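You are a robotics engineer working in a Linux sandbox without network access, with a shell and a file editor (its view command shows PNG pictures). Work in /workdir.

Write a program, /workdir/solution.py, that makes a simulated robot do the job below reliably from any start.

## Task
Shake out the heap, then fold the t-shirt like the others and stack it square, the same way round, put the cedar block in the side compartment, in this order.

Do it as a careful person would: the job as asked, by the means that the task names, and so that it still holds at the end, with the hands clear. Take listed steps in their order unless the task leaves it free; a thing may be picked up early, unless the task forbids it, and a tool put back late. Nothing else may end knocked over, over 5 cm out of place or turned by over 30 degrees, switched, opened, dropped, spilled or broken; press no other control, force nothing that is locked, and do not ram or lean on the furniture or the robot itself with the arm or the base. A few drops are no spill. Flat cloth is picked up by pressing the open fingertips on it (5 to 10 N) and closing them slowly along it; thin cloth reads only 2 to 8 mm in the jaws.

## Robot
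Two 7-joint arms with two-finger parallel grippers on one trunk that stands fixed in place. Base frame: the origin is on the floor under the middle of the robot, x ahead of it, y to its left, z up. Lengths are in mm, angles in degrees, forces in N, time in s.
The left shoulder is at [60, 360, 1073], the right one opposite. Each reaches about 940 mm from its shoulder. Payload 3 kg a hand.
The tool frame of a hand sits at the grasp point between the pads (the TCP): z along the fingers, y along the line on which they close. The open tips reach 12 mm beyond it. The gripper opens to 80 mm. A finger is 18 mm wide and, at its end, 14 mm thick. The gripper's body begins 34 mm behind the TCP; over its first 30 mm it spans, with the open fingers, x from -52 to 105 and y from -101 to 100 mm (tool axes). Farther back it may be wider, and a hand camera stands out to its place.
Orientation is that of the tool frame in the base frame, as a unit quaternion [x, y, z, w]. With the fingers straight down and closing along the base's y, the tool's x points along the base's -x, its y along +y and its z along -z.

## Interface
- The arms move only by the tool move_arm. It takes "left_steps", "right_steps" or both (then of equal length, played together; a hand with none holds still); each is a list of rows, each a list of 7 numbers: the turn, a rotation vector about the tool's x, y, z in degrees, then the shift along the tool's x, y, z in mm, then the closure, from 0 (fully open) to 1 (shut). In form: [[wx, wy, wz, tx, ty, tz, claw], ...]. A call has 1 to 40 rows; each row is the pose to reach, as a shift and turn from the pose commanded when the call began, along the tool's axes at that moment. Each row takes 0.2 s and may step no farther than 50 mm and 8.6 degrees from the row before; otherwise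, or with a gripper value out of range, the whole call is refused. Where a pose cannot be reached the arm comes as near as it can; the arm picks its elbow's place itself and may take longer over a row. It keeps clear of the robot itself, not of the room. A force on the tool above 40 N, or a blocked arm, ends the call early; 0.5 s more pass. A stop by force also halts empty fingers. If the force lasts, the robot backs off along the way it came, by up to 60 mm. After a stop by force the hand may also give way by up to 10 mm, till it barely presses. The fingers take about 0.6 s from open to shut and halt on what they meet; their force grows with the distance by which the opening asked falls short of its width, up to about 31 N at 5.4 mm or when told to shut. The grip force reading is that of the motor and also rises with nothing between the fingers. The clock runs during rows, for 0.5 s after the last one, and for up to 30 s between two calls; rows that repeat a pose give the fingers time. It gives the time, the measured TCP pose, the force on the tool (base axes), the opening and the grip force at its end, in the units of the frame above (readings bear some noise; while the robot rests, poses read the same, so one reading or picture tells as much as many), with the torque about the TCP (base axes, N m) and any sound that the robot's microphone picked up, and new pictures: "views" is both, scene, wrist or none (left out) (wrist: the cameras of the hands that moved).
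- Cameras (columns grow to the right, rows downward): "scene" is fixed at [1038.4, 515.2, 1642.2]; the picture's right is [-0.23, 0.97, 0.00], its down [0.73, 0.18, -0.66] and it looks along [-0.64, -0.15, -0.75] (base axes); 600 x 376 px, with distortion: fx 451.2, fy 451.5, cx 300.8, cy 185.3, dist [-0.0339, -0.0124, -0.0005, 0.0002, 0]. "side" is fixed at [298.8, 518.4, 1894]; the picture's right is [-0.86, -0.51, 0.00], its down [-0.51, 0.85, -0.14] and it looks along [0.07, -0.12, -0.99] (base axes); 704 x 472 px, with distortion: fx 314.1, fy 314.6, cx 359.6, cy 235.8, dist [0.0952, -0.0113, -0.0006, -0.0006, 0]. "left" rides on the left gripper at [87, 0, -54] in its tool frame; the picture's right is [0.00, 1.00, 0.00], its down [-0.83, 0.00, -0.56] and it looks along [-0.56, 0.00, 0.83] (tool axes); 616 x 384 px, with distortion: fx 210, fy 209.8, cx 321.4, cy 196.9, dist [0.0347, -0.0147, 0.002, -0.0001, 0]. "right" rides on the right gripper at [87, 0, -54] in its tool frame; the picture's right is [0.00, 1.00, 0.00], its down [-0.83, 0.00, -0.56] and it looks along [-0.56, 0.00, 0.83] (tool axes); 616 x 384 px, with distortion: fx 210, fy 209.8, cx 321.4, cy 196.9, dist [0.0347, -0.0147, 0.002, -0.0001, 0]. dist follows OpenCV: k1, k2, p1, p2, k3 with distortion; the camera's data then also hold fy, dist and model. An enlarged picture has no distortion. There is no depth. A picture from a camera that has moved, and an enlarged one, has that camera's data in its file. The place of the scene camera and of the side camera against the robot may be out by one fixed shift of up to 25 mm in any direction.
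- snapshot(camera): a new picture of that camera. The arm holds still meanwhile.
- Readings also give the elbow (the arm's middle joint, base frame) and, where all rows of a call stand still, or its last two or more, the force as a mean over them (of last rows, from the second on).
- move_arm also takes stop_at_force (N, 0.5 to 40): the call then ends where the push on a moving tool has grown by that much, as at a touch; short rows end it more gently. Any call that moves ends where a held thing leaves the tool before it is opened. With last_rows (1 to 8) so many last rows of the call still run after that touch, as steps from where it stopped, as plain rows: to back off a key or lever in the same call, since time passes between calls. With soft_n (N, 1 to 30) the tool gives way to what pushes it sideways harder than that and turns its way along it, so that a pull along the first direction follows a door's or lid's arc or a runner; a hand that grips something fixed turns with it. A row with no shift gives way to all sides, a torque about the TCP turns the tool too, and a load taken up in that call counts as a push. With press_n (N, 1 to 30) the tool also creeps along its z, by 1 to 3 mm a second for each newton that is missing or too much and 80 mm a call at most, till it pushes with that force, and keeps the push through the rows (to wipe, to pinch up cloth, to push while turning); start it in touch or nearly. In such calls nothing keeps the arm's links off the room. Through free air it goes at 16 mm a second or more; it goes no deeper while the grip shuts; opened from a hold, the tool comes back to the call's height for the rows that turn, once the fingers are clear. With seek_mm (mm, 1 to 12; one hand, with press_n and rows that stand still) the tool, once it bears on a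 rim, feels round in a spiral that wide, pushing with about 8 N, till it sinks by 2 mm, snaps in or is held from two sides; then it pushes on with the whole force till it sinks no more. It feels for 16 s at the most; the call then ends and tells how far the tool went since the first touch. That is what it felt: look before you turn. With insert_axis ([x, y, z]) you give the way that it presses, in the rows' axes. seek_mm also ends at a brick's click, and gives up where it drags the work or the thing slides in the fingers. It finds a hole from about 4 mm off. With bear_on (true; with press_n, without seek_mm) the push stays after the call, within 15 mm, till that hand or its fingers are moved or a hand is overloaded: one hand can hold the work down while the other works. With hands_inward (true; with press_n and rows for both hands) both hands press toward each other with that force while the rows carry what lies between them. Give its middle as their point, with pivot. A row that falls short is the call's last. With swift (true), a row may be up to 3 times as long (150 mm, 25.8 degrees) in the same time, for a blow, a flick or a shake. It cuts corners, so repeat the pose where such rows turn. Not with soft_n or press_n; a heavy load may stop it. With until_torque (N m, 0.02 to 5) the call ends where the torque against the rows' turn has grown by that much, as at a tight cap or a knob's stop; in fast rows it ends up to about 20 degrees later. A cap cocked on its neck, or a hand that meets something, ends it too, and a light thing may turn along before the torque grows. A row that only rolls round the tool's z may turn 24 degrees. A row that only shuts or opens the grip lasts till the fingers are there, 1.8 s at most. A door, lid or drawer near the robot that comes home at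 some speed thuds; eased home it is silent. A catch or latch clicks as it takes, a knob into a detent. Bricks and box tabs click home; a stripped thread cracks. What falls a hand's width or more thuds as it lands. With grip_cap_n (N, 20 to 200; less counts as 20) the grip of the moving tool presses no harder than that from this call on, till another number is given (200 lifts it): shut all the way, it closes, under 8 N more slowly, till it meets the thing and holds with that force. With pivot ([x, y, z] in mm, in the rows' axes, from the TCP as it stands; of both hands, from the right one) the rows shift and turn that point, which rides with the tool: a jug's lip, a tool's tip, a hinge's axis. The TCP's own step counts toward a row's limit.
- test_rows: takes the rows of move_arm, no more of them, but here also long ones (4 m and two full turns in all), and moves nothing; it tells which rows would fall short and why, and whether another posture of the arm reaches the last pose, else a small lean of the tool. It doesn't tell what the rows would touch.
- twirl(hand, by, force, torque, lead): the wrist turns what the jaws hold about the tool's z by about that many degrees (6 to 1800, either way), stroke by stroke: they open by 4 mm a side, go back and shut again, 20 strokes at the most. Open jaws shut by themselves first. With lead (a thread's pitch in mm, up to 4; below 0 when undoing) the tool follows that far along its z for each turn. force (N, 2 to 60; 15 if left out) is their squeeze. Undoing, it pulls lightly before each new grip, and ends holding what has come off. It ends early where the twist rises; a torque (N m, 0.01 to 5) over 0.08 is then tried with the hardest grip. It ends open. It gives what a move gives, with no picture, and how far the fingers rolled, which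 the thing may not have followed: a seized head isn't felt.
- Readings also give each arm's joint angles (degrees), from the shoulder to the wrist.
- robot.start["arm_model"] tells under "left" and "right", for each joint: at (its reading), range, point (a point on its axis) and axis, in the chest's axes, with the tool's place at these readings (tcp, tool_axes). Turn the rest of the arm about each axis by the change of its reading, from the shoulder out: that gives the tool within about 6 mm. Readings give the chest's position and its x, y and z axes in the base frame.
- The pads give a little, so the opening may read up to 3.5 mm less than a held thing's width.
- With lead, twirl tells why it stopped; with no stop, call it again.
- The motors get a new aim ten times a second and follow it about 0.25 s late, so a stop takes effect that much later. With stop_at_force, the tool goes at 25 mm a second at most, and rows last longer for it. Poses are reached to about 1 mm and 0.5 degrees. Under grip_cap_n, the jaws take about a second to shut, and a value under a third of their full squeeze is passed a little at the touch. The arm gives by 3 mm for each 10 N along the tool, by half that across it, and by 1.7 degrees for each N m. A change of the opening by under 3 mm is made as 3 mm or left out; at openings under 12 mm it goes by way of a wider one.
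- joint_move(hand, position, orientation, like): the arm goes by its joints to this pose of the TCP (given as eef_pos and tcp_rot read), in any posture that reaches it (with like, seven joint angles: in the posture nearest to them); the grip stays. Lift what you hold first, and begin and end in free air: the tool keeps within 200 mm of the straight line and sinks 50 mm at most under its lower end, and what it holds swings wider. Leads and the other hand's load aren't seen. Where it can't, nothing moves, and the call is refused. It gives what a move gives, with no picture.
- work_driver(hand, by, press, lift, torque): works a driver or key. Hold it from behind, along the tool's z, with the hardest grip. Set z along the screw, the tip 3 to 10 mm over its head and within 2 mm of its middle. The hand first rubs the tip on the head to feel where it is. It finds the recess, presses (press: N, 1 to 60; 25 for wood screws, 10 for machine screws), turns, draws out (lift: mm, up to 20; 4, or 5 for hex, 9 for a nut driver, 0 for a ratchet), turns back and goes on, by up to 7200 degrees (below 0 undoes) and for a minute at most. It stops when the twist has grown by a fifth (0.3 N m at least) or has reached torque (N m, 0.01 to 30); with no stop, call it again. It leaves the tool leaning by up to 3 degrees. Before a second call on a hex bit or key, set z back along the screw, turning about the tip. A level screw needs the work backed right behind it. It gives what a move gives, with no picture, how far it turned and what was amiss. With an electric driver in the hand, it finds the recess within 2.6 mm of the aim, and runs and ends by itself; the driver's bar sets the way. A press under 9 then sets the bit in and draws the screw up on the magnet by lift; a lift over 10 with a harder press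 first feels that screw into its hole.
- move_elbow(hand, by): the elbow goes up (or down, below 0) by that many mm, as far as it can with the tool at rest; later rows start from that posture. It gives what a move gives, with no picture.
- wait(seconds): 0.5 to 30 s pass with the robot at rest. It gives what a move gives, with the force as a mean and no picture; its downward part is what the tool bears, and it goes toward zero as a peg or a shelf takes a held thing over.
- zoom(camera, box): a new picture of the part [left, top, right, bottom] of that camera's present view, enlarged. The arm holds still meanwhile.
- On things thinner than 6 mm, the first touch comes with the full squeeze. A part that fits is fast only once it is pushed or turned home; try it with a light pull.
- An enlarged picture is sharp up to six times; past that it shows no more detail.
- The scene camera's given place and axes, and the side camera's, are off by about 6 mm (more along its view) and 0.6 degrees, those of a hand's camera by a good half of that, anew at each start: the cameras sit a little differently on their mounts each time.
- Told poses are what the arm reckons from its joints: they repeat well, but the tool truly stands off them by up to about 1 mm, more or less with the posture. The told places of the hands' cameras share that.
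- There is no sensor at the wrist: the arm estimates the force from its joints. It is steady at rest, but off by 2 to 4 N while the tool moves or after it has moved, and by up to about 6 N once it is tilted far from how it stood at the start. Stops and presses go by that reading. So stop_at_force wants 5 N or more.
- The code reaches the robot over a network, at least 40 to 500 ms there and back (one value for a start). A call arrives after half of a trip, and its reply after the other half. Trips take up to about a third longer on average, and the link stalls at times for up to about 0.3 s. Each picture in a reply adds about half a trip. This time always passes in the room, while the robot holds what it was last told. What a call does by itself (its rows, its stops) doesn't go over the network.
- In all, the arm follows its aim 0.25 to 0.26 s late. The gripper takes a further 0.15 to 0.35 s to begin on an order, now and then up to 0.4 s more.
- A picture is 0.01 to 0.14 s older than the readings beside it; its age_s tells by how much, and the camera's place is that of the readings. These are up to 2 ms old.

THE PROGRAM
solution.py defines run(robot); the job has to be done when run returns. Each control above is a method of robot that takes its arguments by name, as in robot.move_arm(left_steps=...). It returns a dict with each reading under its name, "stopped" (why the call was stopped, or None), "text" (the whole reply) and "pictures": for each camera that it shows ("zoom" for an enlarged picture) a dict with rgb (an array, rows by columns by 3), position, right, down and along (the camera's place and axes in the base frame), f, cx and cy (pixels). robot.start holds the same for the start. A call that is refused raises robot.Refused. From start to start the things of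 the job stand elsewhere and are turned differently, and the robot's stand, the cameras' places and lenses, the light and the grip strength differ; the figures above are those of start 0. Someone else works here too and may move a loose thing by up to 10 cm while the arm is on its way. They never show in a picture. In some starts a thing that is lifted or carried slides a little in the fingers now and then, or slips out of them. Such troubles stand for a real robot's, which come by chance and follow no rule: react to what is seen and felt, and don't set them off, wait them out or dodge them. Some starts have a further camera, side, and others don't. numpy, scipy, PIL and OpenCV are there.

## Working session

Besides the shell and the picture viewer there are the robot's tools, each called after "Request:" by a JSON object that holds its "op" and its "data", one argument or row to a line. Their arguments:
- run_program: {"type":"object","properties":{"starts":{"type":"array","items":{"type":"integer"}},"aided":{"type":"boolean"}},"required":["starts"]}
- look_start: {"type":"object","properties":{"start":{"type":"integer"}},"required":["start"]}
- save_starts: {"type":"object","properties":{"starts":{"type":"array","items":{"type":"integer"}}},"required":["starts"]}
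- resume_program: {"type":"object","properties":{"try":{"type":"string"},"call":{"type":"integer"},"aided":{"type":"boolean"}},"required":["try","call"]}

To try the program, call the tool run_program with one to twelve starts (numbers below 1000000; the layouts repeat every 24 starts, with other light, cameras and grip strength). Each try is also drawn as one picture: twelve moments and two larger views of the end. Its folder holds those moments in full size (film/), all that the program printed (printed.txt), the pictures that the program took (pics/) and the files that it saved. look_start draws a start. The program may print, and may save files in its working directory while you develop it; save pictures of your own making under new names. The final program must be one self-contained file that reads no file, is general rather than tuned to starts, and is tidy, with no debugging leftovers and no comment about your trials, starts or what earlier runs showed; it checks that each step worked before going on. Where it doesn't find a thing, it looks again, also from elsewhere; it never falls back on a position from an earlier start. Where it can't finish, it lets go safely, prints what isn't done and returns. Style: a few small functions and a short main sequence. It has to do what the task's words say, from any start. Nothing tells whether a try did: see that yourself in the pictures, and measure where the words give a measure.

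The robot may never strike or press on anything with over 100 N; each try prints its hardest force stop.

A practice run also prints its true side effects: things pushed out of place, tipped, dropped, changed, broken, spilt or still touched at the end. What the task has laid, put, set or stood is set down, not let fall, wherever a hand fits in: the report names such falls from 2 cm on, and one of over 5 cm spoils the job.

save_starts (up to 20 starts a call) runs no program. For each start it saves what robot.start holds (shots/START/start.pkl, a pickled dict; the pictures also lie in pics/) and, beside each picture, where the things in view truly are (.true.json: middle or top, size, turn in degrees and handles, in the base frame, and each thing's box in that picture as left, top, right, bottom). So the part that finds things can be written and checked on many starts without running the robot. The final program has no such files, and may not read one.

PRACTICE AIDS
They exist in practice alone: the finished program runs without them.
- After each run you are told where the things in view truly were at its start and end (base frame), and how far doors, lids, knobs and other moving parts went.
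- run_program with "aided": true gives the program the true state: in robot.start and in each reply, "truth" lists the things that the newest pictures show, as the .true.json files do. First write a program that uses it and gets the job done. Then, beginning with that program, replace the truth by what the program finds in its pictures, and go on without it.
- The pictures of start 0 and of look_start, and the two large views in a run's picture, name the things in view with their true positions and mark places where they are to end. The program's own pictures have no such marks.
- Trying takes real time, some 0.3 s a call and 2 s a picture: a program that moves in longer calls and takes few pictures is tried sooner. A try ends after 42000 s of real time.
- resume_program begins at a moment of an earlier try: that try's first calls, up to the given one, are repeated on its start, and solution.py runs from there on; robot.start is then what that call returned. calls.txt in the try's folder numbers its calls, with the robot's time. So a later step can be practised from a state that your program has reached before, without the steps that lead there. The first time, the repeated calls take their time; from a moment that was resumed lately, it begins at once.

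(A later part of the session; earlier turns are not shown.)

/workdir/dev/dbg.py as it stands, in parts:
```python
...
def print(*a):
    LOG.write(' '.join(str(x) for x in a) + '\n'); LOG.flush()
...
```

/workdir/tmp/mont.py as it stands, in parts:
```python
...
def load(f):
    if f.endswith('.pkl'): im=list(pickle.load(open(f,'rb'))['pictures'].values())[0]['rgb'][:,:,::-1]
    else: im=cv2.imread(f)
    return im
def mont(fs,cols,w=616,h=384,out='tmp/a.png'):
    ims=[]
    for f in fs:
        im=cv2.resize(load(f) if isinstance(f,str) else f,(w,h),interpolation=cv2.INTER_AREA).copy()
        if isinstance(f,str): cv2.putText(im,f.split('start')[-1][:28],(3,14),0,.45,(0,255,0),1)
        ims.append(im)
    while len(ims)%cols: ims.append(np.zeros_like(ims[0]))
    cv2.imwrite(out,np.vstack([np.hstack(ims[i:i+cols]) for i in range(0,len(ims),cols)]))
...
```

```bash
cd /workdir; cat dev/e5.py dev/e6.py; cat tmp/fake.py tmp/fk49.py tmp/mont.py tmp/c1.py tmp/o1.py tmp/p1.py
```

```text
def pile_pose(R):
    return np.array([613., 597]), way(13)
def main(arms, R):
    carry(arms, [((835, 190), 425, 90), ((835, 190), 425, 90), ((835, 190), 425, 90), ((430, 190), 25, 90)], 268, step=(45, 45, 45, 40))
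    release(arms, ['left'], (-15, 0))
    plan, mask = look(arms, 'left', (660, 190), 290)
    t = R.truth['yellow t-shirt']; k = np.array(t['own_corners'] + [t['neck']])[:, :2]
    d = unit(k[4] - (k[0] + k[1]) / 2); p = k[4] - left_of(d) * 88; s0, s1 = ends(plan, mask, p, d); print(s0, s1)
    p = p + d * (s1 - 14)
    pinch(arms, {'left': gripping('left', above(p, 16), left_of(d), arms['left'][3])[1]})
    r = arms['right'][:2]; gap = norm(p - r); m = (p + r) / 2; a = heading(p - r); print('gap', gap, a)
    arms.move({'right': [reaching('right', above(r + (0, 60), 150), 45), reaching('right', above((620 - gap / 2, 100), 370), 0)],
               'left': [reaching('left', above(p + (0, 60), 150), arms['left'][3]), reaching('left', above((620 + gap / 2, 100), 370), arms['left'][3] - a)]})
    m = np.array([620, 90.]); n = np.array([0, 1.])
    carry(arms, [(m, z, 0) for z in (440, 440, 350, 350, 440, 440, 350, 350)], gap + 5, step=100)
    R.snapshot(camera='scene')
    carry(arms, [(m + n * 30, 345, 0), (m + n * 210, 188, 0), (m, 18, 0)], gap + 3, step=30)
    release(arms, HANDS, (0, -10))
    plan, mask = look(arms, 'left', (620, 180), 250, 10, extra={'right': PARK})
    c, w, l, a = box(plan, mask); a = wrap(a, 180); d = way(a); print('strip', c, w, l, a)
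    s = ((plan.xy[mask] - c) @ d).max(); p = c + d * (s - 228); e0, e1 = ends(plan, mask, p, left_of(d)); print('width', e1 - e0)
    pts = {'left': p + left_of(d) * (e1 - 14), 'right': p + left_of(d) * (e0 + 14)}
    pinch(arms, {h: gripping(h, above(pts[h], 19), d, arms[h][3], camera_to=left_of(d) * SIDE[h], lean_to=-9 * left_of(d) * SIDE[h])[1] for h in HANDS}, 8)
    gap = norm(pts['left'] - pts['right']); m = (pts['left'] + pts['right']) / 2; print('gap', gap)
    carry(arms, [(m + d * 20, 130, a + 90), (m + d * 10, 260, a + 90)], gap, step=30)
    R.snapshot(camera='scene'); R.snapshot(camera='left')
    carry(arms, [((500, 175), 255, 90), ((500, 175), 255, 90), ((760, 175), 26, 90)], gap, step=30)
    release(arms, HANDS, (10, 0))
    plan, mask = look(arms, 'left', (640, 175), 170, 15, extra={'right': PARK})
    R.snapshot(camera='scene')
    c, w, l, a = box(plan, mask); print('packet', c, w, l, a)
    d = way(0); p = c + d * (ends(plan, mask, c, d)[1] - 10)
    q = gripping('left', above(p, 19), d, -90)[1]; q[4:6] -= d * 15; q[6] = 0.3
    pinch(arms, {'left': q}, 8)
    pile, e = pile_pose(R)
    yaw = arms['left'][3]; y2 = yaw + wrap(heading(e) - heading(d))
    arms.move({'left': [reaching('left', above(p - d * 110, 150), yaw), reaching('left', above(p - d * 200, 290), yaw)]}, step=35)
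    R.snapshot(camera='scene')
    arms.move({'left': [reaching('left', above(pile + e * 125, 290), y2)] * 3}, step=35)
    R.snapshot(camera='scene')
    arms.move({'left': [reaching('left', above(pile - e * 105, 46 + 22), y2)]}, step=25)
    release(arms, ['left'], -e * 15)
    look(arms, 'left', pile, 190, 60); R.snapshot(camera='scene')
def pile_pose(R):
    return np.array([613., 597]), way(13)
PARK = pose((560, -330, 1050), 0)
def make_packet(arms, R, face_up=True):
    t = above((620, 180), 10)
    plan = Plan(photo(arms, 'left', ring(t, 250)), t, (600, 600)); mask = largest(is_yellow(plan.rgb))
    c, w, l, a = box(plan, mask); a = wrap(a, 180); d = way(a); print('strip', c, w, l, a)
    s = ((plan.xy[mask] - c) @ d).max(); p = c + d * (s - 228); e0, e1 = ends(plan, mask, p, left_of(d)); print('width', e1 - e0)
    pts = {'left': p + left_of(d) * (e1 - 12), 'right': p + left_of(d) * (e0 + 12)}
    spots = {h: gripping(h, above(pts[h], 19), d, arms[h][3], camera_to=left_of(d) * SIDE[h], lean_to=-15 * left_of(d) * SIDE[h])[1] for h in HANDS}
    for h in HANDS: print(spots[h], np.array(posture(h, spots[h]))); arms.jump(h, shifted(spots[h], (0, 0, 110)))
    pinch(arms, spots, 8)
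    gap = norm(pts['left'] - pts['right']); m = (pts['left'] + pts['right']) / 2; print('gap', gap)
    q = {h: arms[h] for h in HANDS}
    def at(*stops): arms.move({h: [shifted(q[h], (*(d * x), z)) for x, z in stops] for h in HANDS}, step=30)
    at((20, 120), (60, 250))
    R.snapshot(camera='scene')
    at((130, 235), (130, 235), (-90, 8))
    release(arms, HANDS, -10 * d)
    arms.move({'right': [PARK]}, step=100)
    plan, mask = look(arms, 'left', m + d * 20, 170, 15)
    R.snapshot(camera='scene')
    return plan, mask, d
def transfer(arms, R, plan, mask, d):
    c, w, l, a = box(plan, mask); print('packet', c, w, l, a)
    p = c + d * (ends(plan, mask, c, d)[0] + 8)
    q = gripping('left', above(p, 17), d, -90)[1]; q[4:6] += d * 9; q[6] = 0.4
    arms.jump('left', shifted(q, (0, 0, 110)))
    pinch(arms, {'left': q}, 8)
    pile, e = pile_pose(R)
    yaw = arms['left'][3]; y2 = yaw + wrap(heading(e) - heading(d))
    arms.move({'left': [pose(above(p + d * 50, 130), yaw, (0, 0), 1), pose(above(p + d * 190, 300), yaw, (0, 0), 1)]}, step=35)
    R.snapshot(camera='scene'); R.snapshot(camera='side')
    arms.move({'left': [reaching('left', above(pile + e * 115, 300), y2)] * 3}, step=35)
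    R.snapshot(camera='scene')
    arms.move({'left': [reaching('left', above(pile + e * 100, 260), y2), pose(above(pile - e * 102, 46 + 22), y2, e * 30, 1)]}, step=25)
    release(arms, ['left'], -e * 15)
    look(arms, 'left', pile, 190, 60); R.snapshot(camera='scene')
def main(arms, R):
    transfer(arms, R, *make_packet(arms, R))
import numpy as np,pickle,sys,os
from scipy.spatial.transform import Rotation as Rot
class Fake:
    class Refused(Exception): pass
    def __init__(s,start,pics):
        s.start=start; s.st=dict(start); s.pics=pics; s.t=0
    def move_arm(s,**k):
        for h in('left','right'):
            rows=k.get(h+'_steps')
            if not rows: continue
            assert len(rows)<=40
            m=3 if k.get('swift') else 1
            P=np.vstack([np.zeros(7),rows]); Q=Rot.from_rotvec(P[:,:3],degrees=True)
            assert np.linalg.norm(np.diff(P[:,3:6],axis=0),axis=1).max()<=50*m,'step'
            assert np.degrees((Q[:-1].inv()*Q[1:]).magnitude()).max()<=8.6*m,'turn'
            R=Rot.from_quat(s.st[h+'_tcp_rot']); p=np.array(s.st[h+'_eef_pos'])+R.apply(P[-1,3:6])
            sg=1 if h=='left' else -1
            # follow the roll of the last joint
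            az=lambda p:np.degrees(np.arctan2(p[1]-360*sg,p[0]-60))
            dq=(Q[:-1].inv()*Q[1:]).as_rotvec(degrees=True)[:,2].sum()
            j=list(s.st[h+'_joint angles']); j[6]+=sg*(-dq-(az(p)-az(s.st[h+'_eef_pos']))); s.st[h+'_joint angles']=j
            s.st[h+'_eef_pos']=p.tolist(); s.st[h+'_tcp_rot']=(R*Q[-1]).as_quat().tolist(); n=len(rows)
            s.st[h+'_opening']=max(80*(1-P[-1,6]),3)
        s.t+=n*.2+.7; s.st['time']=round(s.t,1); s.st['text']=''; s.st['pictures']={}
        return dict(s.st)
    def snapshot(s,camera): return dict(pictures={camera:s.pics['pictures']['left']},truth=s.pics['truth'])
    def zoom(s,camera,box): return dict(pictures={'zoom':s.pics['pictures']['left']},truth=s.pics['truth'])
    def joint_move(s,hand,position,orientation,like):
        s.st[hand+'_eef_pos']=position; s.st[hand+'_tcp_rot']=orientation; s.st[hand+'_joint angles']=list(like); s.t+=2; s.st['time']=s.t; s.st['text']=''; s.st['pictures']={}
        return dict(s.st)
import sys; sys.path[:0]=['/workdir','/workdir/tmp']
from fake import *
import solution
st=pickle.load(open('/workdir/shots/1/start.pkl','rb'))
st['left_eef_pos']=[600,312,1250]; st['right_eef_pos']=[600,48,1250]; st['left_opening']=st['right_opening']=3
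st['left_tcp_rot']=Rot.from_matrix(solution.rotation(solution.pose((0,0,0),-90))).as_quat(); st['right_tcp_rot']=Rot.from_matrix(solution.rotation(solution.pose((0,0,0),90))).as_quat()
st['left_joint angles'][6]=-85; st['right_joint angles'][6]=-53
solution.run(Fake(st,pickle.load(open('/workdir/runs/008_start49/017_left.pkl','rb'))))
import sys,cv2,numpy as np,pickle,glob
def load(f):
    if f.endswith('.pkl'): im=list(pickle.load(open(f,'rb'))['pictures'].values())[0]['rgb'][:,:,::-1]
    else: im=cv2.imread(f)
    return im
def mont(fs,cols,w=616,h=384,out='tmp/a.png'):
    ims=[]
    for f in fs:
        im=cv2.resize(load(f) if isinstance(f,str) else f,(w,h),interpolation=cv2.INTER_AREA).copy()
        if isinstance(f,str): cv2.putText(im,f.split('start')[-1][:28],(3,14),0,.45,(0,255,0),1)
        ims.append(im)
    while len(ims)%cols: ims.append(np.zeros_like(ims[0]))
    cv2.imwrite(out,np.vstack([np.hstack(ims[i:i+cols]) for i in range(0,len(ims),cols)]))
if __name__=='__main__':
    mont(sys.argv[3:],int(sys.argv[1]),int(sys.argv[2]),int(int(sys.argv[2])*384/616))
import sys; sys.path.insert(0,'tmp')
from v1 import *
import json,os
np.set_printoptions(precision=2,suppress=True,linewidth=200)
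def truth(n):
    T={}
    for f in glob.glob(f'shots/{n}/pics/*.true.json'):
        t=json.load(open(f)); t=t['things'] if isinstance(t,dict) else t
        for x in t: T.setdefault(x['name'],x)
    return T
if __name__=='__main__':
  for n in sorted(os.listdir('shots'),key=int):
    s=pickle.load(open(f'shots/{n}/start.pkl','rb')); T=truth(n)
    if not all(k in T for k in('side compartment','yellow t-shirt','cedar block')): print(n,'missing'); continue
    comp=np.array(T['side compartment']['top']); sh=np.array(T['yellow t-shirt']['centre']); bl=np.array(T['cedar block']['centre'])
    a=np.radians(T['side compartment']['yaw']); u=-np.array([np.cos(a),np.sin(a),0])
    if u@(comp-sh)<0:u=-u
    pts={'shirt':(sh+[0,0,30],40),'table':((comp*.7+sh*.3)*[1,1,0]+[0,0,780],40),'comp':(comp,12),'pile':(comp+u*140+[0,0,41],50),'block':(bl+[0,0,11],6)}
    for cam in('left','right'):
        c=s['pictures'][cam]; out={}
        for k,(p,r) in pts.items():
            P=p+np.random.uniform(-r,r,(200,3))*[1,1,0]
            if ((P-c['position'])@c['along']).min()<50: continue
            q=proj(c,P).round().astype(int)
            if (q<0).any() or q[:,0].max()>615 or q[:,1].max()>255: continue
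            v=c['rgb'][q[:,1],q[:,0]].astype(float)+1; m=np.median(v,0)
            out[k]=np.array([np.log(m[0]/m[1]),np.log(m[2]/m[1]),m[1]/100])
        print(n,cam,*[f'{k}{v}' for k,v in out.items()])
import sys; sys.path[:0]=['dev','tmp']
from core import *
import pickle,glob,json
from c1 import truth
from mont import mont
# table frame per class: origin, angle of v axis
LS={'A':([1,19,6],(360,-340),(-360,-340)),'B':([8,13,21],(60,-340),(-660,-340)),'C':([5,9,17,18],(310,-490),(-410,-490)),'D':([14],(360,-440),(-360,-440)),
'E':([4,7,10,16,22],(410,-490),(-310,-490)),'F':([2,23],(360,-540),(-360,-540)),'G':([11,12],(660,-440),(-60,-440)),'H':([15,20],(460,-440),(-260,-440)),'I':([0,3],(301,-155),(-161,-706))}
def frame(n):
    for k,(ns,L,R) in LS.items():
        if n%24 in ns:
            L=np.array(L[::-1],float);R=np.array(R[::-1],float)
            a=90-heading(L-R)   # heading of v in the base frame
            ax=np.array([way(a),way(a+90)])
            o=SHOULDER['left'][:2]-L@ax
            return k,o,a,ax
if __name__=='__main__':
    ims=[]
    for n in (1,8,5,2,0,11):
        s=pickle.load(open(f'shots/{n}/start.pkl','rb')); k,o,a,ax=frame(n)
        c=above(o+np.array([250,50])@ax,0)
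        out=None
        for cam in ('side','scene'):
            p=Plan(s['pictures'][cam],c,(1800,900),3,a+90)
            if out is None: out=p.rgb*p.seen[...,None]; seen=p.seen
            else: out[~seen&p.seen]=p.rgb[~seen&p.seen]
        out=np.ascontiguousarray(out[...,::-1].astype(np.uint8))
        for h,col in(('left',(255,255,0)),('right',(0,255,0))):
            for r in(865,915): cv2.circle(out,tuple(int(x) for x in p.cells(SHOULDER[h][:2])),int(r/3),col,1)
        cv2.putText(out,f'{k} {n}',(5,20),0,.6,(255,255,255),2)
        ims.append(out)
    mont(ims,2,601,301)
    for n in range(24):
        T=truth(n); k,o,a,ax=frame(n); f=lambda p:np.round(((np.array(p[:2])-o)@ax.T)[::-1]).astype(int)
        print(n,k,round(a),'comp',f(T['side compartment']['top']),round(wrap(T['side compartment']['yaw']+90-a)),'block',f(T['cedar block']['centre']),round(wrap(T['cedar block']['yaw']-a,180)),'heap',f(T['yellow t-shirt']['centre']),*([ 'nap',f(T['checked napkin']['centre'])] if 'checked napkin' in T else []))
import numpy as np,cv2
from scipy import ndimage
# table frame: x=v, y=u
LS={'A':((360,-340),(-360,-340)),'A6':((310,-340),(-410,-340)),'B':((60,-340),(-660,-340)),'C':((310,-490),(-410,-490)),'D':((360,-440),(-360,-440)),
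'E':((410,-490),(-310,-490)),'F':((360,-540),(-360,-540)),'G':((660,-440),(-60,-440)),'H':((460,-440),(-260,-440)),'I':((340,-190),(-170,-700))}
C=5;O=np.array([-500,-1000.])
def grid(block):
    m=np.zeros((300,420),np.uint8)  # [v,u]
    def rect(u0,u1,v0,v1): m[int((v0-O[0])/C):int((v1-O[0])/C),int((u0-O[1])/C):int((u1-O[1])/C)]=1
    rect(-235,-108,70,290); rect(-150,-17,317,425); rect(-345,-175,285,455); rect(-545,-365,275,325); rect(-660,-590,250,400); rect(-1000,100,550,900); rect(-1000,-745,0,900); rect(-600,-390,380,500)
    if block: rect(-120,-72,25,130)
    return (ndimage.distance_transform_edt(1-m)-ndimage.distance_transform_edt(m))*C
def way(a): return np.stack([np.cos(np.radians(a)),np.sin(np.radians(a))],-1)
def look(D,P): return ndimage.map_coordinates(D,np.moveaxis((P-O)/C,-1,0),order=1,mode='nearest')
def pts(c,a,L): # local (along, left)
    L=np.array(L,float); return c[:,None]+L[None,:,0,None]*way(a)[:,None]+L[None,:,1,None]*way(a+90)[:,None]
def rectpts(x0,x1,y0,y1,n=5): return [(x,y) for x in np.linspace(x0,x1,n) for y in np.linspace(y0,y1,n)]
def margin(X,L,R,D,maxturn,sweep=0):
    sc,sa,tc,ta=X[:,0:2],X[:,2],X[:,3:5],X[:,5]   # strip mid, collar dir; pile centre, collar dir
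    r=lambda P,S:np.linalg.norm(P-S,axis=-1)
    M={}
    S=pts(sc,sa,rectpts(-205,228,-95,95,7)); M['sfree']=look(D,S).min(1)
    M['sover']=((np.sort(S[...,0],1)[:,int(49*.3)])-0)
    P=pts(sc,sa,[(0,80),(0,-80)]); M['ptab']=P[...,0].min(1)-35
    lr=(way(sa+90)@(L-R)>0)
    PL=np.where(lr[:,None],P[:,0],P[:,1]);PR=np.where(lr[:,None],P[:,1],P[:,0])
    M['pinch']=np.minimum(825-r(PL,L),825-r(PR,R))
    H=pts(sc,sa,[(200,-90),(200,110),(-180,-90),(-180,110)]); k=(way(sa)@(L-R)>0)
    best=None
    for sg in(1,-1):
        H=pts(sc,sa,[(200,-90*sg),(200,110*sg),(-180,-90*sg),(-180,110*sg)]); lim=np.array([880,915])
        m=np.maximum(np.minimum((lim-r(H[:,:2],L)).min(1),(lim-r(H[:,2:],R)).min(1))-np.where(way(sa)@(L-R)<-250,999,0),np.minimum((lim-r(H[:,:2],R)).min(1),(lim-r(H[:,2:],L)).min(1))-np.where(way(sa)@(L-R)>250,999,0))
        best=m if best is None else np.maximum(best,m)
    M['acc']=best
    T=pts(tc,ta,rectpts(-150,150,-180,120,7)); M['tfree']=look(D,T).min(1)
    M['tsup']=np.minimum(tc[:,0],pts(tc,ta,[(0,-30)])[:,0,0])-70
    M['tturn']=(maxturn-np.abs(ta))*5
    # separation of rectangles
    def sep(Pp,c,a,x0,x1,y0,y1):
        x=((Pp-c[:,None])*way(a)[:,None]).sum(-1);y=((Pp-c[:,None])*way(a+90)[:,None]).sum(-1)
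        return np.max([x.min(1)-x1,x0-x.max(1),y.min(1)-y1,y0-y.max(1)],0)
    M['sep']=np.maximum(sep(S,tc,ta,-150,150,-180,120),sep(T,sc,sa,-205,228,-95,95))-5
    Q=pts(tc,ta,[(-105,80),(115-sweep,80),(-105,-80),(115-sweep,-80)]); lim=np.array([870,915])
    A=np.where(lr[:,None,None],Q[:,:2],Q[:,2:]);B=np.where(lr[:,None,None],Q[:,2:],Q[:,:2])
    M['lay']=np.minimum((lim-r(A,L)).min(1),(lim-r(B,R)).min(1))
    M['cross']=(np.where(lr,1,-1)*(way(ta+90)@(L-R))+200)
    return np.min(list(M.values()),0),M
if __name__=='__main__':
  rng=np.random.default_rng(0)
  for block in(1,0):
    D=grid(block)
    for k,(L,R) in LS.items():
        L=np.array(L[::-1],float);R=np.array(R[::-1],float); out=[]
        for mt in(35,110,185):
            X=rng.uniform([0,-600,-180,50,-100,-mt],[300,400,180,300,600,mt],(15000,6)); m=margin(X,L,R,D,mt)[0]
            for it in range(14):
                i=np.argsort(-m)[:150]; Y=np.repeat(X[i],12,0)+rng.normal(size=(1800,6))*np.array([40,40,14,40,40,14])*.8**it
                X=np.vstack([X[i],Y]); m=np.r_[m[i],margin(Y,L,R,D,mt)[0]]
            i=m.argmax(); out.append(f'{m[i]:4.0f} {np.round(X[i][[1,0,2,4,3,5]]).astype(int)}')
        print(block,k,' | '.join(out))
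```

```bash
cd /workdir; for n in 97 99 118; do echo == $n; grep -v "snapshot\|zoom" runs/012_start$n/log.txt | cut -c1-170 | tail -22; done; cat runs/012_start110/printed.txt | tail -30
```

```text
== 97
  #4 t=4.5 (16) 4 L[ 596   42 1176] F[0 1 0] o79.9 j[ 21  25  13  67  -5 104   3] 
  #6 t=7.5 (27) 5 L[ 656  521 1172] F[-1  0  0] o79.9 j[-10  27  -8  64   3 108  -2] R[ 609 -381 1165] F[ 0 -1  0] o79.9 j[  0  15  -2  82   1 107   0] 
  #10 t=10.6 (42) 1 R[ 617 -426 1096] F[ 2  0 -1] o79.9 j[-3 17 -4 89  1 97 -1] 
  #11 t=13.8 (51) joint_move L[656 426 891] F[ 1  2 -1] o79.9 j[  6  24 -10 115 -11  44  16] 
  #12 t=15.4 (56) 4 L[656 426 800] F[0 2 2] o36.4 j[  5  34 -10 114 -11  35  18] 
  #13 t=16.9 (61) 1 L[656 426 803] F[0 3 1] o7.8 j[  5  34 -10 114 -11  34  18] 
  #14 t=20.3 (74) 13 L[566 197 802] F[2 9 9] o7.8 j[ 21  25  -3 131 -27  24  11] 
  #15 t=21.6 (81) 1 L[561 192 797] F[2 3 3] o23.5 j[ 22  26  -3 131 -28  24  12] stopped in row 1 (left hand): the force on the tool passed its limit at 40 N (the reading
Traceback (most recent call last):
  File "solution.py", line 364, in run
    try: main(arms, R)
         ~~~~^^^^^^^^^
  File "solution.py", line 399, in main
    c, l = drag(comp, lat, block + u * 330 - left_of(u) * 60, l1)
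           ~~~~^^^^^^^^^^^^^^^^^^^^^^^^^^^^^^^^^^^^^^^^^^^^^^^^^^
  File "solution.py", line 393, in drag
    arms.move({'left': [shifted(q1, claw=0.7)]}); arms.move({'left': [shifted(q1, (0, 0, 90), 0.7)]})
    ~~~~~~~~~^^^^^^^^^^^^^^^^^^^^^^^^^^^^^^^^^^^
  File "solution.py", line 214, in move
    raise Failure(f"a move fell short ({stopped or 'out of reach'})")
<run_path>.Failure: a move fell short (stopped in row 1 (left hand): the force on the tool passed its limit at 40 N (the readings are from after the stop); the commanded 

== 99
  #22 t=31.7 (109) 1 L[317 596 801] F[2 3 2] o8.1 j[-67   9  17 160 -68  13  32] 
  #23 t=34.5 (119) 10 L[213 803 801] F[ 0 -6  8] o8.1 j[-83  19  10 142 -46  20  19] 
  #24 t=35.8 (123) 1 L[214 802 803] F[ 2  0 -1] o24.1 j[-83  19  10 142 -46  20  20] 
  #25 t=36.8 (128) 2 L[213 803 890] F[1 1 0] o24.1 j[-87   4  16 145 -26  29   3] 
  #26 t=38.7 (134) 4 L[ 108  953 1098] F[ 0  0 -1] o79.8 j[-94  25  12  78  -4 101   3] 
DRAG wanted [187. 825.] 140 got [186. 826.] 140 turn 34 move [-120.  197.]
  #29 t=42.8 (145) joint_move L[ 537  337 1047] F[ 0  1 -1] o79.8 j[  1   4   2 114   0  86   0] 
  #31 t=44.0 (149) 2 L[538 338 908] F[1 1 0] o79.8 j[  1  15   2 122   0  67   0] 
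  #33 t=46.0 (154) 5 L[480 340 857] F[2 1 1] o79.8 j[ -3   4   6 153   0  23 -49] 
  #35 t=47.7 (161) 3 L[480 340 798] F[ 0  1 -1] o79.8 j[ -2  15   4 151  -4  14 -45] 
  #36 t=49.3 (168) 1 L[480 340 798] F[ 0  2 -1] o69.4 j[ -2  15   4 151  -4  14 -45] 
  #37 t=50.8 (175) 3 L[480 340 928] F[ 0  1 -2] o21.6 j[ -3  -8   6 152   1  36 -49] stopped in row 3 (left hand): the held thing left the tool; the commanded pose is now
Traceback (most recent call last):
  File "solution.py", line 364, in run
    try: main(arms, R)
         ~~~~^^^^^^^^^
  File "solution.py", line 409, in main
  File "solution.py", line 214, in move
    raise Failure(f"a move fell short ({stopped or 'out of reach'})")
<run_path>.Failure: a move fell short (stopped in row 3 (left hand): the held thing left the tool; the commanded pose is now the measured one)

== 118
  #26 t=36.0 (130) 3 L[ 740  460 1121] F[-2 -2  0] o79.9 j[  1  29 -14  71   7  86  -3] 
DRAG wanted [820. 362.] 105 got [820. 364.] 105 turn 46 move [ 65. 279.]
  #29 t=39.3 (140) joint_move L[ 589 -178 1086] F[-2  0  0] o79.9 j[50 38 -8 63  5 75 -2] 
  #31 t=41.0 (144) 2 L[ 626 -212  956] F[-2  0  3] o79.9 j[49 49 -6 64  6 55 -2] 
  #33 t=44.5 (152) 12 L[ 651 -242  859] F[-3  0  2] o79.9 j[  31   65   25   59  -27   40 -176] 
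  #35 t=46.5 (162) 4 L[ 652 -241  798] F[-4  0  2] o79.9 j[  32   72   23   54  -28   37 -175] 
  #36 t=48.0 (167) 1 L[ 652 -241  797] F[-2  1  1] o34.0 j[  32   72   23   54  -28   37 -176] 
  #37 t=49.3 (173) 3 L[ 652 -241  928] F[-1 -2  0] o34.0 j[  30   58   27   60  -26   46 -176] 
block poses [ 652.  -241.   798.  -231.    13.2  -16.3    0. ] [752.4 345.9 804.  -75.    0.   -0.    1. ]
  #39 t=55.3 (194) 23 L[754 346 925] F[-2 -1  2] o34.0 j[  5  34  -5  92   3  54 -76] 
  #40 t=57.4 (203) 5 L[754 342 810] F[-2  0  2] o34.0 j[  6  45  -5  92   5  44 -76] stopped in row 5 (left hand): the force on the tool passed its limit at 40 N (the rea
Traceback (most recent call last):
  File "solution.py", line 364, in run
    try: main(arms, R)
         ~~~~^^^^^^^^^
  File "solution.py", line 411, in main
    arms.move({hand: [shifted(g, (0, 0, 120))]}); arms.move({hand: [g]}, step=25)
                                                  ~~~~~~~~~^^^^^^^^^^^^^^^^^^^^^^
  File "solution.py", line 214, in move
    raise Failure(f"a move fell short ({stopped or 'out of reach'})")
<run_path>.Failure: a move fell short (stopped in row 5 (left hand): the force on the tool passed its limit at 40 N (the readings are from after the stop); the commanded 
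```

View /workdir/runs/012_start97/film.png

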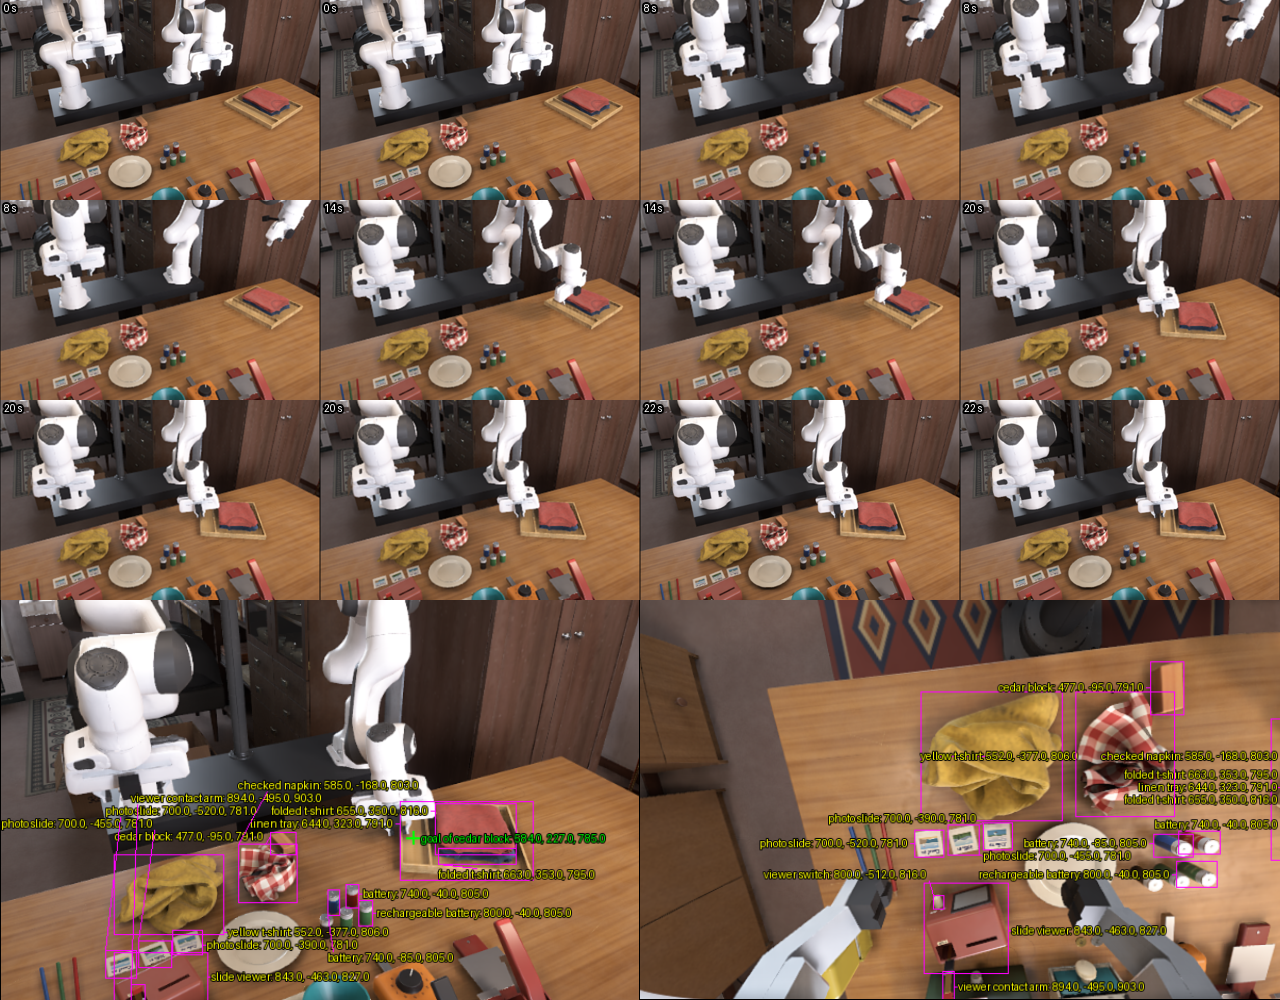

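```bash
cd /workdir; cat > tmp/s1.py <<'E'
import sys; sys.path[:0]=['dev','tmp']
from core import *
import pickle,glob
from mont import mont
def pic(n,k,run='012'):
    f=sorted(glob.glob(f'runs/{run}_start{n}/{k:03d}_*.pkl'))[0]; r=pickle.load(open(f,'rb')); return list(r['pictures'].values())[0],{t['name']:t for t in r.get('truth') or []}
NS=[96,97,98,99,101,102,104,107,110,111,112,118]
if __name__=='__main__':
    fs=[]
    for n in (96,98,104,107): fs+=[f'runs/012_start{n}/{k}.pkl' for k in('002_left','005_left','003_right')]
    mont(fs,3,500,312)
E
python tmp/s1.py
```

```text
(no output)
```

View /workdir/tmp/a.png

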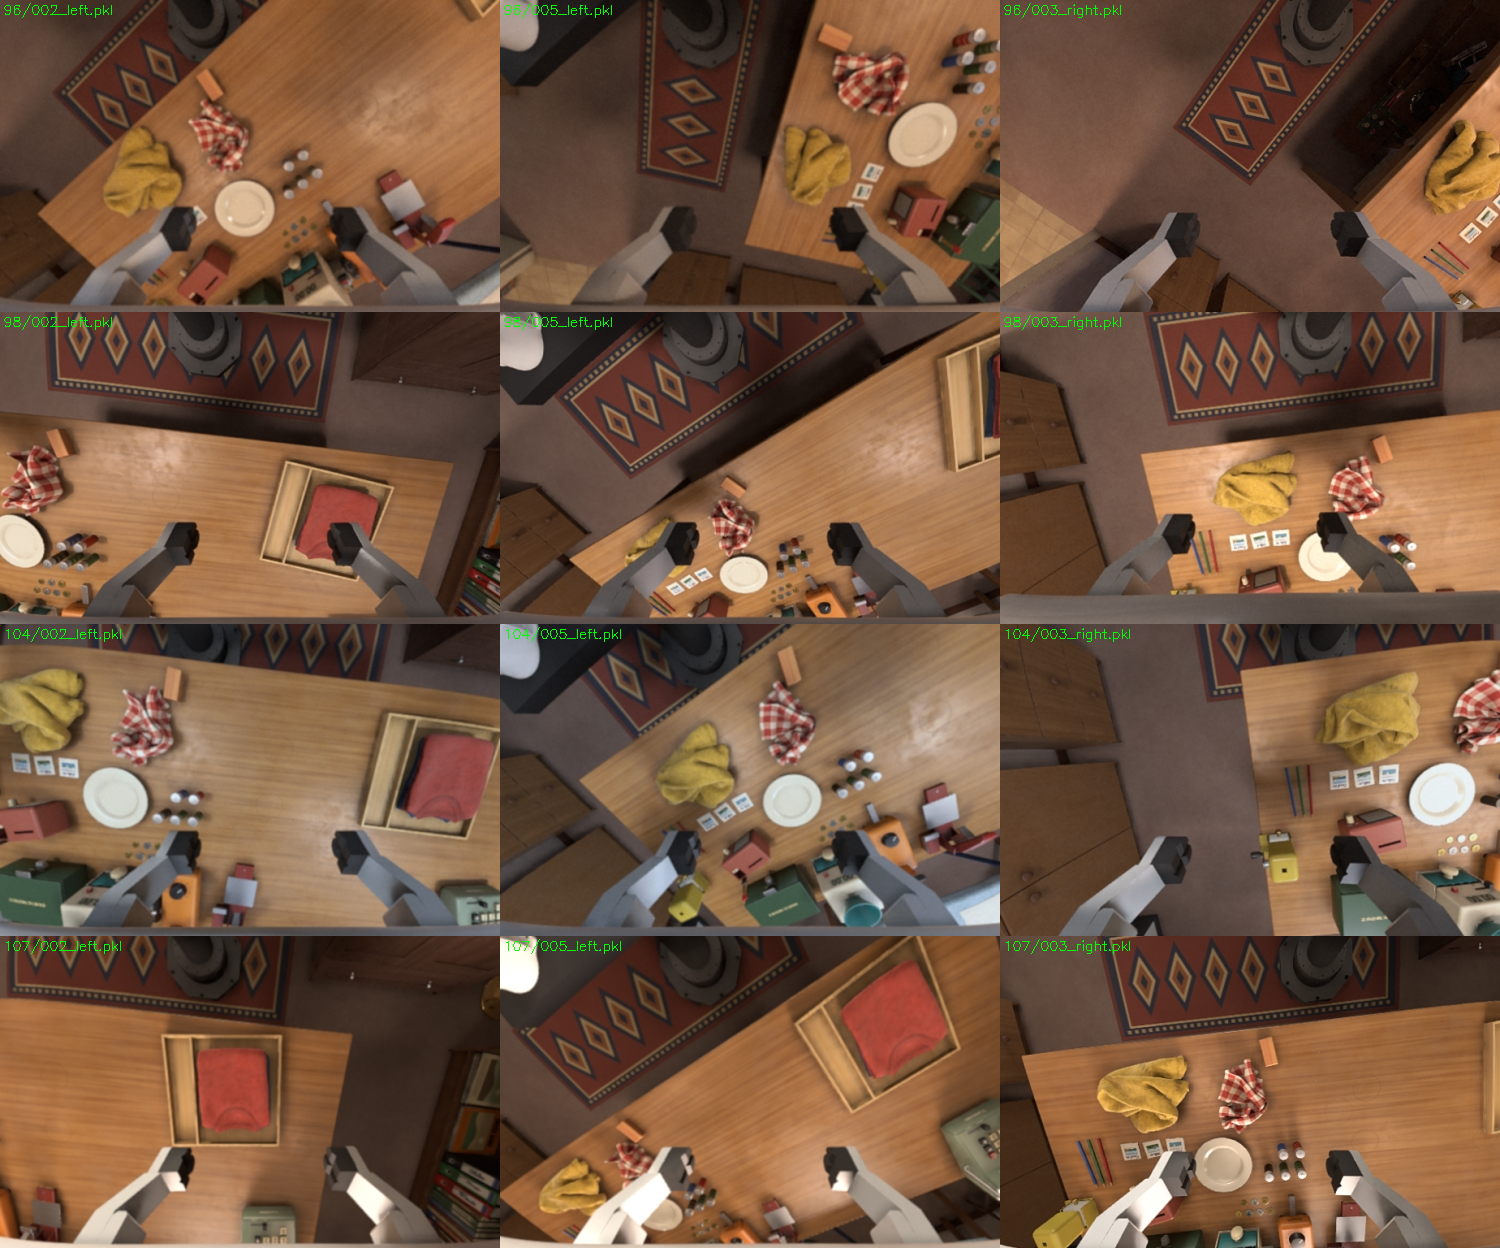

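```bash
cd /workdir; sed -n '/^def main/,$p' dev/e4.py; grep -v "snapshot side\|snapshot scene" runs/009_start49/log.txt | cut -c1-200 | head -30; ls runs/008_start49 runs/009_start49 runs/010_start49 | tr '\n' ' '
```

```text
def main(arms, R):
    carry(arms, [((835, 180), 425, 90), ((835, 180), 425, 90), ((835, 180), 425, 90), ((430, 180), 25, 90)], 268, step=(45, 45, 45, 40))
    release(arms, HANDS, (-15, 0))
    plan, mask = look(arms, 'left', (630, 180), 290, extra={'right': PARK})
    score, c, a = fit(plan, mask, range(-30, 31, 2)); print('fit', score, c, a)
    photo(arms, 'left', ring(above(c + way(a) * 170, 6), 80))
    d = way(a); p = c - left_of(d) * 92; s0, s1 = ends(plan, mask, p, d); print(s0, s1)
    pts = {'right': p + d * (s0 + 18), 'left': p + d * (s1 - 18)}
    pinch(arms, {h: gripping(h, above(pts[h], 17), left_of(d), arms[h][3])[1] for h in HANDS})
    gap = norm(pts['left'] - pts['right']); m = (pts['left'] + pts['right']) / 2
    carry(arms, [(m + (0, 60), 150, a), ((610, 100), 370, 0)], gap)
    m = np.array([610, 90.]); n = np.array([0, 1.])
    carry(arms, [(m, z, 0) for z in (440, 440, 350, 350, 440, 440, 350, 350)], gap + 5, step=100)
    R.snapshot(camera='scene')
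    carry(arms, [(m + n * 14, 345, 0), (m + n * 184, 189, 0), (m, 18, 0)], gap + 3, step=30)
    R.snapshot(camera='scene')
    release(arms, HANDS, (0, -10))
    plan, mask = look(arms, 'left', (610, 180), 240, 10, extra={'right': PARK})
    c, w, l, a = box(plan, mask); a = wrap(a, 180); d = way(a); print('strip', c, w, l, a)
    pts = {}
    for h in HANDS:
        s0, _ = ends(plan, mask, c, d); p = c + d * (s0 + 30); e = ends(plan, mask, p, left_of(d) * SIDE[h])[1]
        p = p + left_of(d) * SIDE[h] * (e - 16); pts[h] = p + d * (ends(plan, mask, p, d)[0] + 12)
    pinch(arms, {h: gripping(h, above(pts[h], 19), d, arms[h][3], camera_to=left_of(d) * SIDE[h])[1] for h in HANDS})
    gap = norm(pts['left'] - pts['right']); m = (pts['left'] + pts['right']) / 2; print('gap', gap)
    carry(arms, [(m + d * 120, 200, a + 90), ((560, 180), 430, 90), ((460, 180), 430, 90)], gap)
    R.snapshot(camera='scene')
    carry(arms, [((455, 180), l + 15, 90), ((700, 180), l - 222, 90), ((700 - (l - 225), 180), 28, 90)], gap, step=30)
    release(arms, HANDS, (-10, 0))
    plan, mask = look(arms, 'left', (590, 180), 170, 15, extra={'right': PARK})
    c, w, l, a = box(plan, mask); print('packet', c, w, l, a)
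    d = way(wrap(a, 180)) if abs(wrap(a, 180)) < 45 else way(wrap(a + 90, 180))
    p = c + d * (ends(plan, mask, c, d)[1] - 14)
    pinch(arms, {'left': gripping('left', above(p, 21), d, -90)[1]})
    t = R.truth['side compartment']; e = way(t['yaw'] + 90); pile = np.array(t['top'][:2]) + left_of(e) * 140
    yaw = arms['left'][3]; y2 = yaw + wrap(heading(e) - heading(d))
    arms.move({'left': [reaching('left', above(p - d * 110, 170), yaw), reaching('left', above(p - d * 200, 300), yaw)]}, step=35)
    R.snapshot(camera='scene')
    arms.move({'left': [reaching('left', above(pile + e * 125, 300), y2)] * 3}, step=35)
    R.snapshot(camera='scene')
    arms.move({'left': [reaching('left', above(pile - e * 110, 46 + 22), y2)]}, step=25)
    R.snapshot(camera='scene')
    release(arms, ['left'], -e * 15)
    look(arms, 'left', pile, 190, 60); R.snapshot(camera='scene'); R.snapshot(camera='side')
  #1 snapshot left [[599.0, 328.0, 1244.0], [601.0, 51.0, 1237.0], [625.0, 12.0, 907.0], [642.0, 289.0, 933.0]] [599.0, 176.0, 851.0] 0.13 1265.0
  #2 snapshot right [[599.0, 328.0, 1244.0], [601.0, 51.0, 1237.0], [623.0, 12.0, 907.0], [642.0, 288.0, 933.0]] [599.0, 175.0, 850.0] 0.13 1265.0
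  #3 t=65.1 (96) 23r L[430 325 805] F[1 0 0] o2.8 j[ -1 160   0  11 -84] R[431  56 804] F[0 1 1] o3.1 j[-25 124  24  30 -59]  
  #4 t=67.0 (126) 4r L[414 326 894] F[ 2  1 -2] o23.8 j[ -1 164  -1  29 -84]  
  #5 t=69.1 (153) 6r L[ 668  188 1145] F[-2  3  0] o79.8 j[  6  68  -2 102   2]  
  #6 zoom left [[434.0, 315.0, 795.0], [432.0, 58.0, 791.0], [718.0, -28.0, 806.0], [708.0, 394.0, 786.0]] [805.0, 195.0, 782.0] 0.85 809.0
-300.0 -4.0
  #7 t=71.8 (189) 7r L[790 106 796] F[0 1 0] o39.8 j[ 1 60 -1 57 21]  
  #8 t=76.1 (249) 9r L[792 106 795] F[-2  3  6] o3.6 j[ 1 60 -1 57 21]  
gap 361.998750694247 8.06893990075277
  #9 t=79.2 (297) 12r L[ 801   99 1144] F[-1  2 -2] o3.6 j[13 57 -9 71 16] R[ 440  100 1150] F[ 2  0 -1] o2.8 j[-52  99   8  75  45]  
  #10 t=82.2 (350) 8r L[ 803   89 1132] F[-4  4  0] o3.6 j[ 34  57 -25  71  23] R[ 437   90 1130] F[ 2  1 -1] o2.8 j[-52 104   7  72  45]  
  #12 t=87.3 (461) 20r L[802  91 798] F[-2  1  4] o3.6 j[ 40  55 -43  62  28] R[437  91 801] F[2 1 5] o3.1 j[-37 116  40  37  24]  
  #13 t=90.2 (514) 4r L[802  82 887] F[ 0  2 -2] o23.5 j[ 41  56 -40  68  28] R[436  80 888] F[0 1 0] o24.1 j[-46 120  30  44  29]  
  #14 t=92.9 (522) 5r L[ 666  169 1082] F[0 1 0] o80.1 j[ 52  67 -26 106  15] R[ 428 -330 1080] F[3 0 0] o79.5 j[-48 146 -37  76  37]  
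  #15 zoom left [[463.0, 199.0, 781.0], [432.0, 83.0, 799.0], [699.0, 190.0, 790.0], [750.0, 152.0, 781.0]] [826.0, 160.0, 782.0] 0.52 810.0
strip [616.7 158.8] 200.41796875 437.8304138183594 4.422911643981934
width 194.0
  #16 t=97.2 (545) 9r L[600 239 800] F[1 2 1] o40.0 j[ 55 123 -54  37 -42] R[613  78 800] F[ 1 -1  1] o39.5 j[-97  87 -89  74 -24]  
  #17 t=106.0 (870) 9r L[601 237 797] F[1 3 8] o5.6 j[ 54 123 -55  36 -41] R[614  80 797] F[2 0 8] o4.2 j[-98  87 -89  74 -24]  
gap 166.00000000000003
  #18 t=106.9 (939) 9r L[605 239 823] F[0 2 1] o5.3 j[ 58 122 -52  41 -42] R[614  78 802] F[ 1  0 -1] o4.2 j[-92  87 -95  80 -24]  time: 106.9
left_eef_pos: [605.2, 239.0, 822.8]
left_tcp_rot: [0.68, 0.731, -0.043, 0.042]
left_ft_force: [-0.3, 1.9, 0.6]
left_moment: [-0.13, -0.16, -0.02]
left_opening: 5.3
left_grip_force: 4.1
left_joint angles: [-47.7, 46.5, 57.5, 122.5, -51.9, 40.6, -42.4]
left_elbow: [285.8, 505.0, 1258.9]
runs/008_start49: 004_left.pkl 005_leftz.pkl 006_left.pkl 007_leftz.pkl 012_scene.pkl 014_scene.pkl 017_left.pkl 018_leftz.pkl 022_scene.pkl 026_left.pkl 027_leftz.pkl 031_scene.pkl 033_scene.pkl 035_scene.pkl 038_left.pkl 039_leftz.pkl 040_scene.pkl 041_side.pkl calls.txt film film.png log.txt pics printed.txt solution.py  runs/009_start49: 001_left.pkl 002_right.pkl 006_leftz.pkl 011_scene.pkl 015_leftz.pkl calls.txt film film.png log.txt pics printed.txt solution.py  runs/010_start49: 001_left.pkl 002_right.pkl 003_leftz.pkl 009_scene.pkl 014_leftz.pkl 015_scene.pkl calls.txt film film.png log.txt pics printed.txt solution.py 
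```

```bash
cd /workdir; python - <<'E'
import sys; sys.path[:0]=['dev','tmp']
from s1 import *
p,T=pic(98,9)
for k in ('linen tray','side compartment','folded t-shirt','yellow t-shirt','cedar block'): print(T.get(k))
fs=[]
for n in NS[:6]: fs+=[f'runs/012_start{n}/009_leftz.pkl']
for n in (98,101,102,104,107,111): fs+=sorted(glob.glob(f'runs/012_start{n}/030_*z.pkl'))
print(pic(98,9)[0]['rgb'].shape)
mont(fs,3,500,312)
E
```

```text
{'name': 'linen tray', 'centre': [813.0, 620.0, 791.0], 'size': [300.0, 300.0, 22.0], 'yaw': -97.0, 'tilt': 0, 'foot_top_z': [780.0, 802.0]}
{'name': 'side compartment', 'top': [799.0, 508.0, 785.0], 'size': [60.0, 284.0], 'yaw': -97.0}
{'name': 'folded t-shirt', 'centre': [817.0, 655.0, 795.0], 'size': [189.0, 229.0, 21.0], 'yaw': -99.0, 'tilt': 0, 'foot_top_z': [785.0, 806.0]}
{'name': 'yellow t-shirt', 'centre': [734.0, -437.0, 806.0], 'corners': [[641.0, -339.0, 787.0], [693.0, -544.0, 788.0], [843.0, -480.0, 785.0], [802.0, -363.0, 811.0]], 'top_z': 853.0, 'own_corners': [[717.0, -429.0, 781.0], [747.0, -489.0, 781.0], [766.0, -527.0, 785.0], [673.0, -359.0, 781.0]], 'lies_open': 0.24, 'neck': [727.0, -552.0, 781.0]}
{'name': 'cedar block', 'centre': [667.0, -99.0, 791.0], 'size': [34.0, 70.0, 22.0], 'yaw': -70.0, 'tilt': 0, 'foot_top_z': [780.0, 802.0]}
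(385, 616, 3)
```

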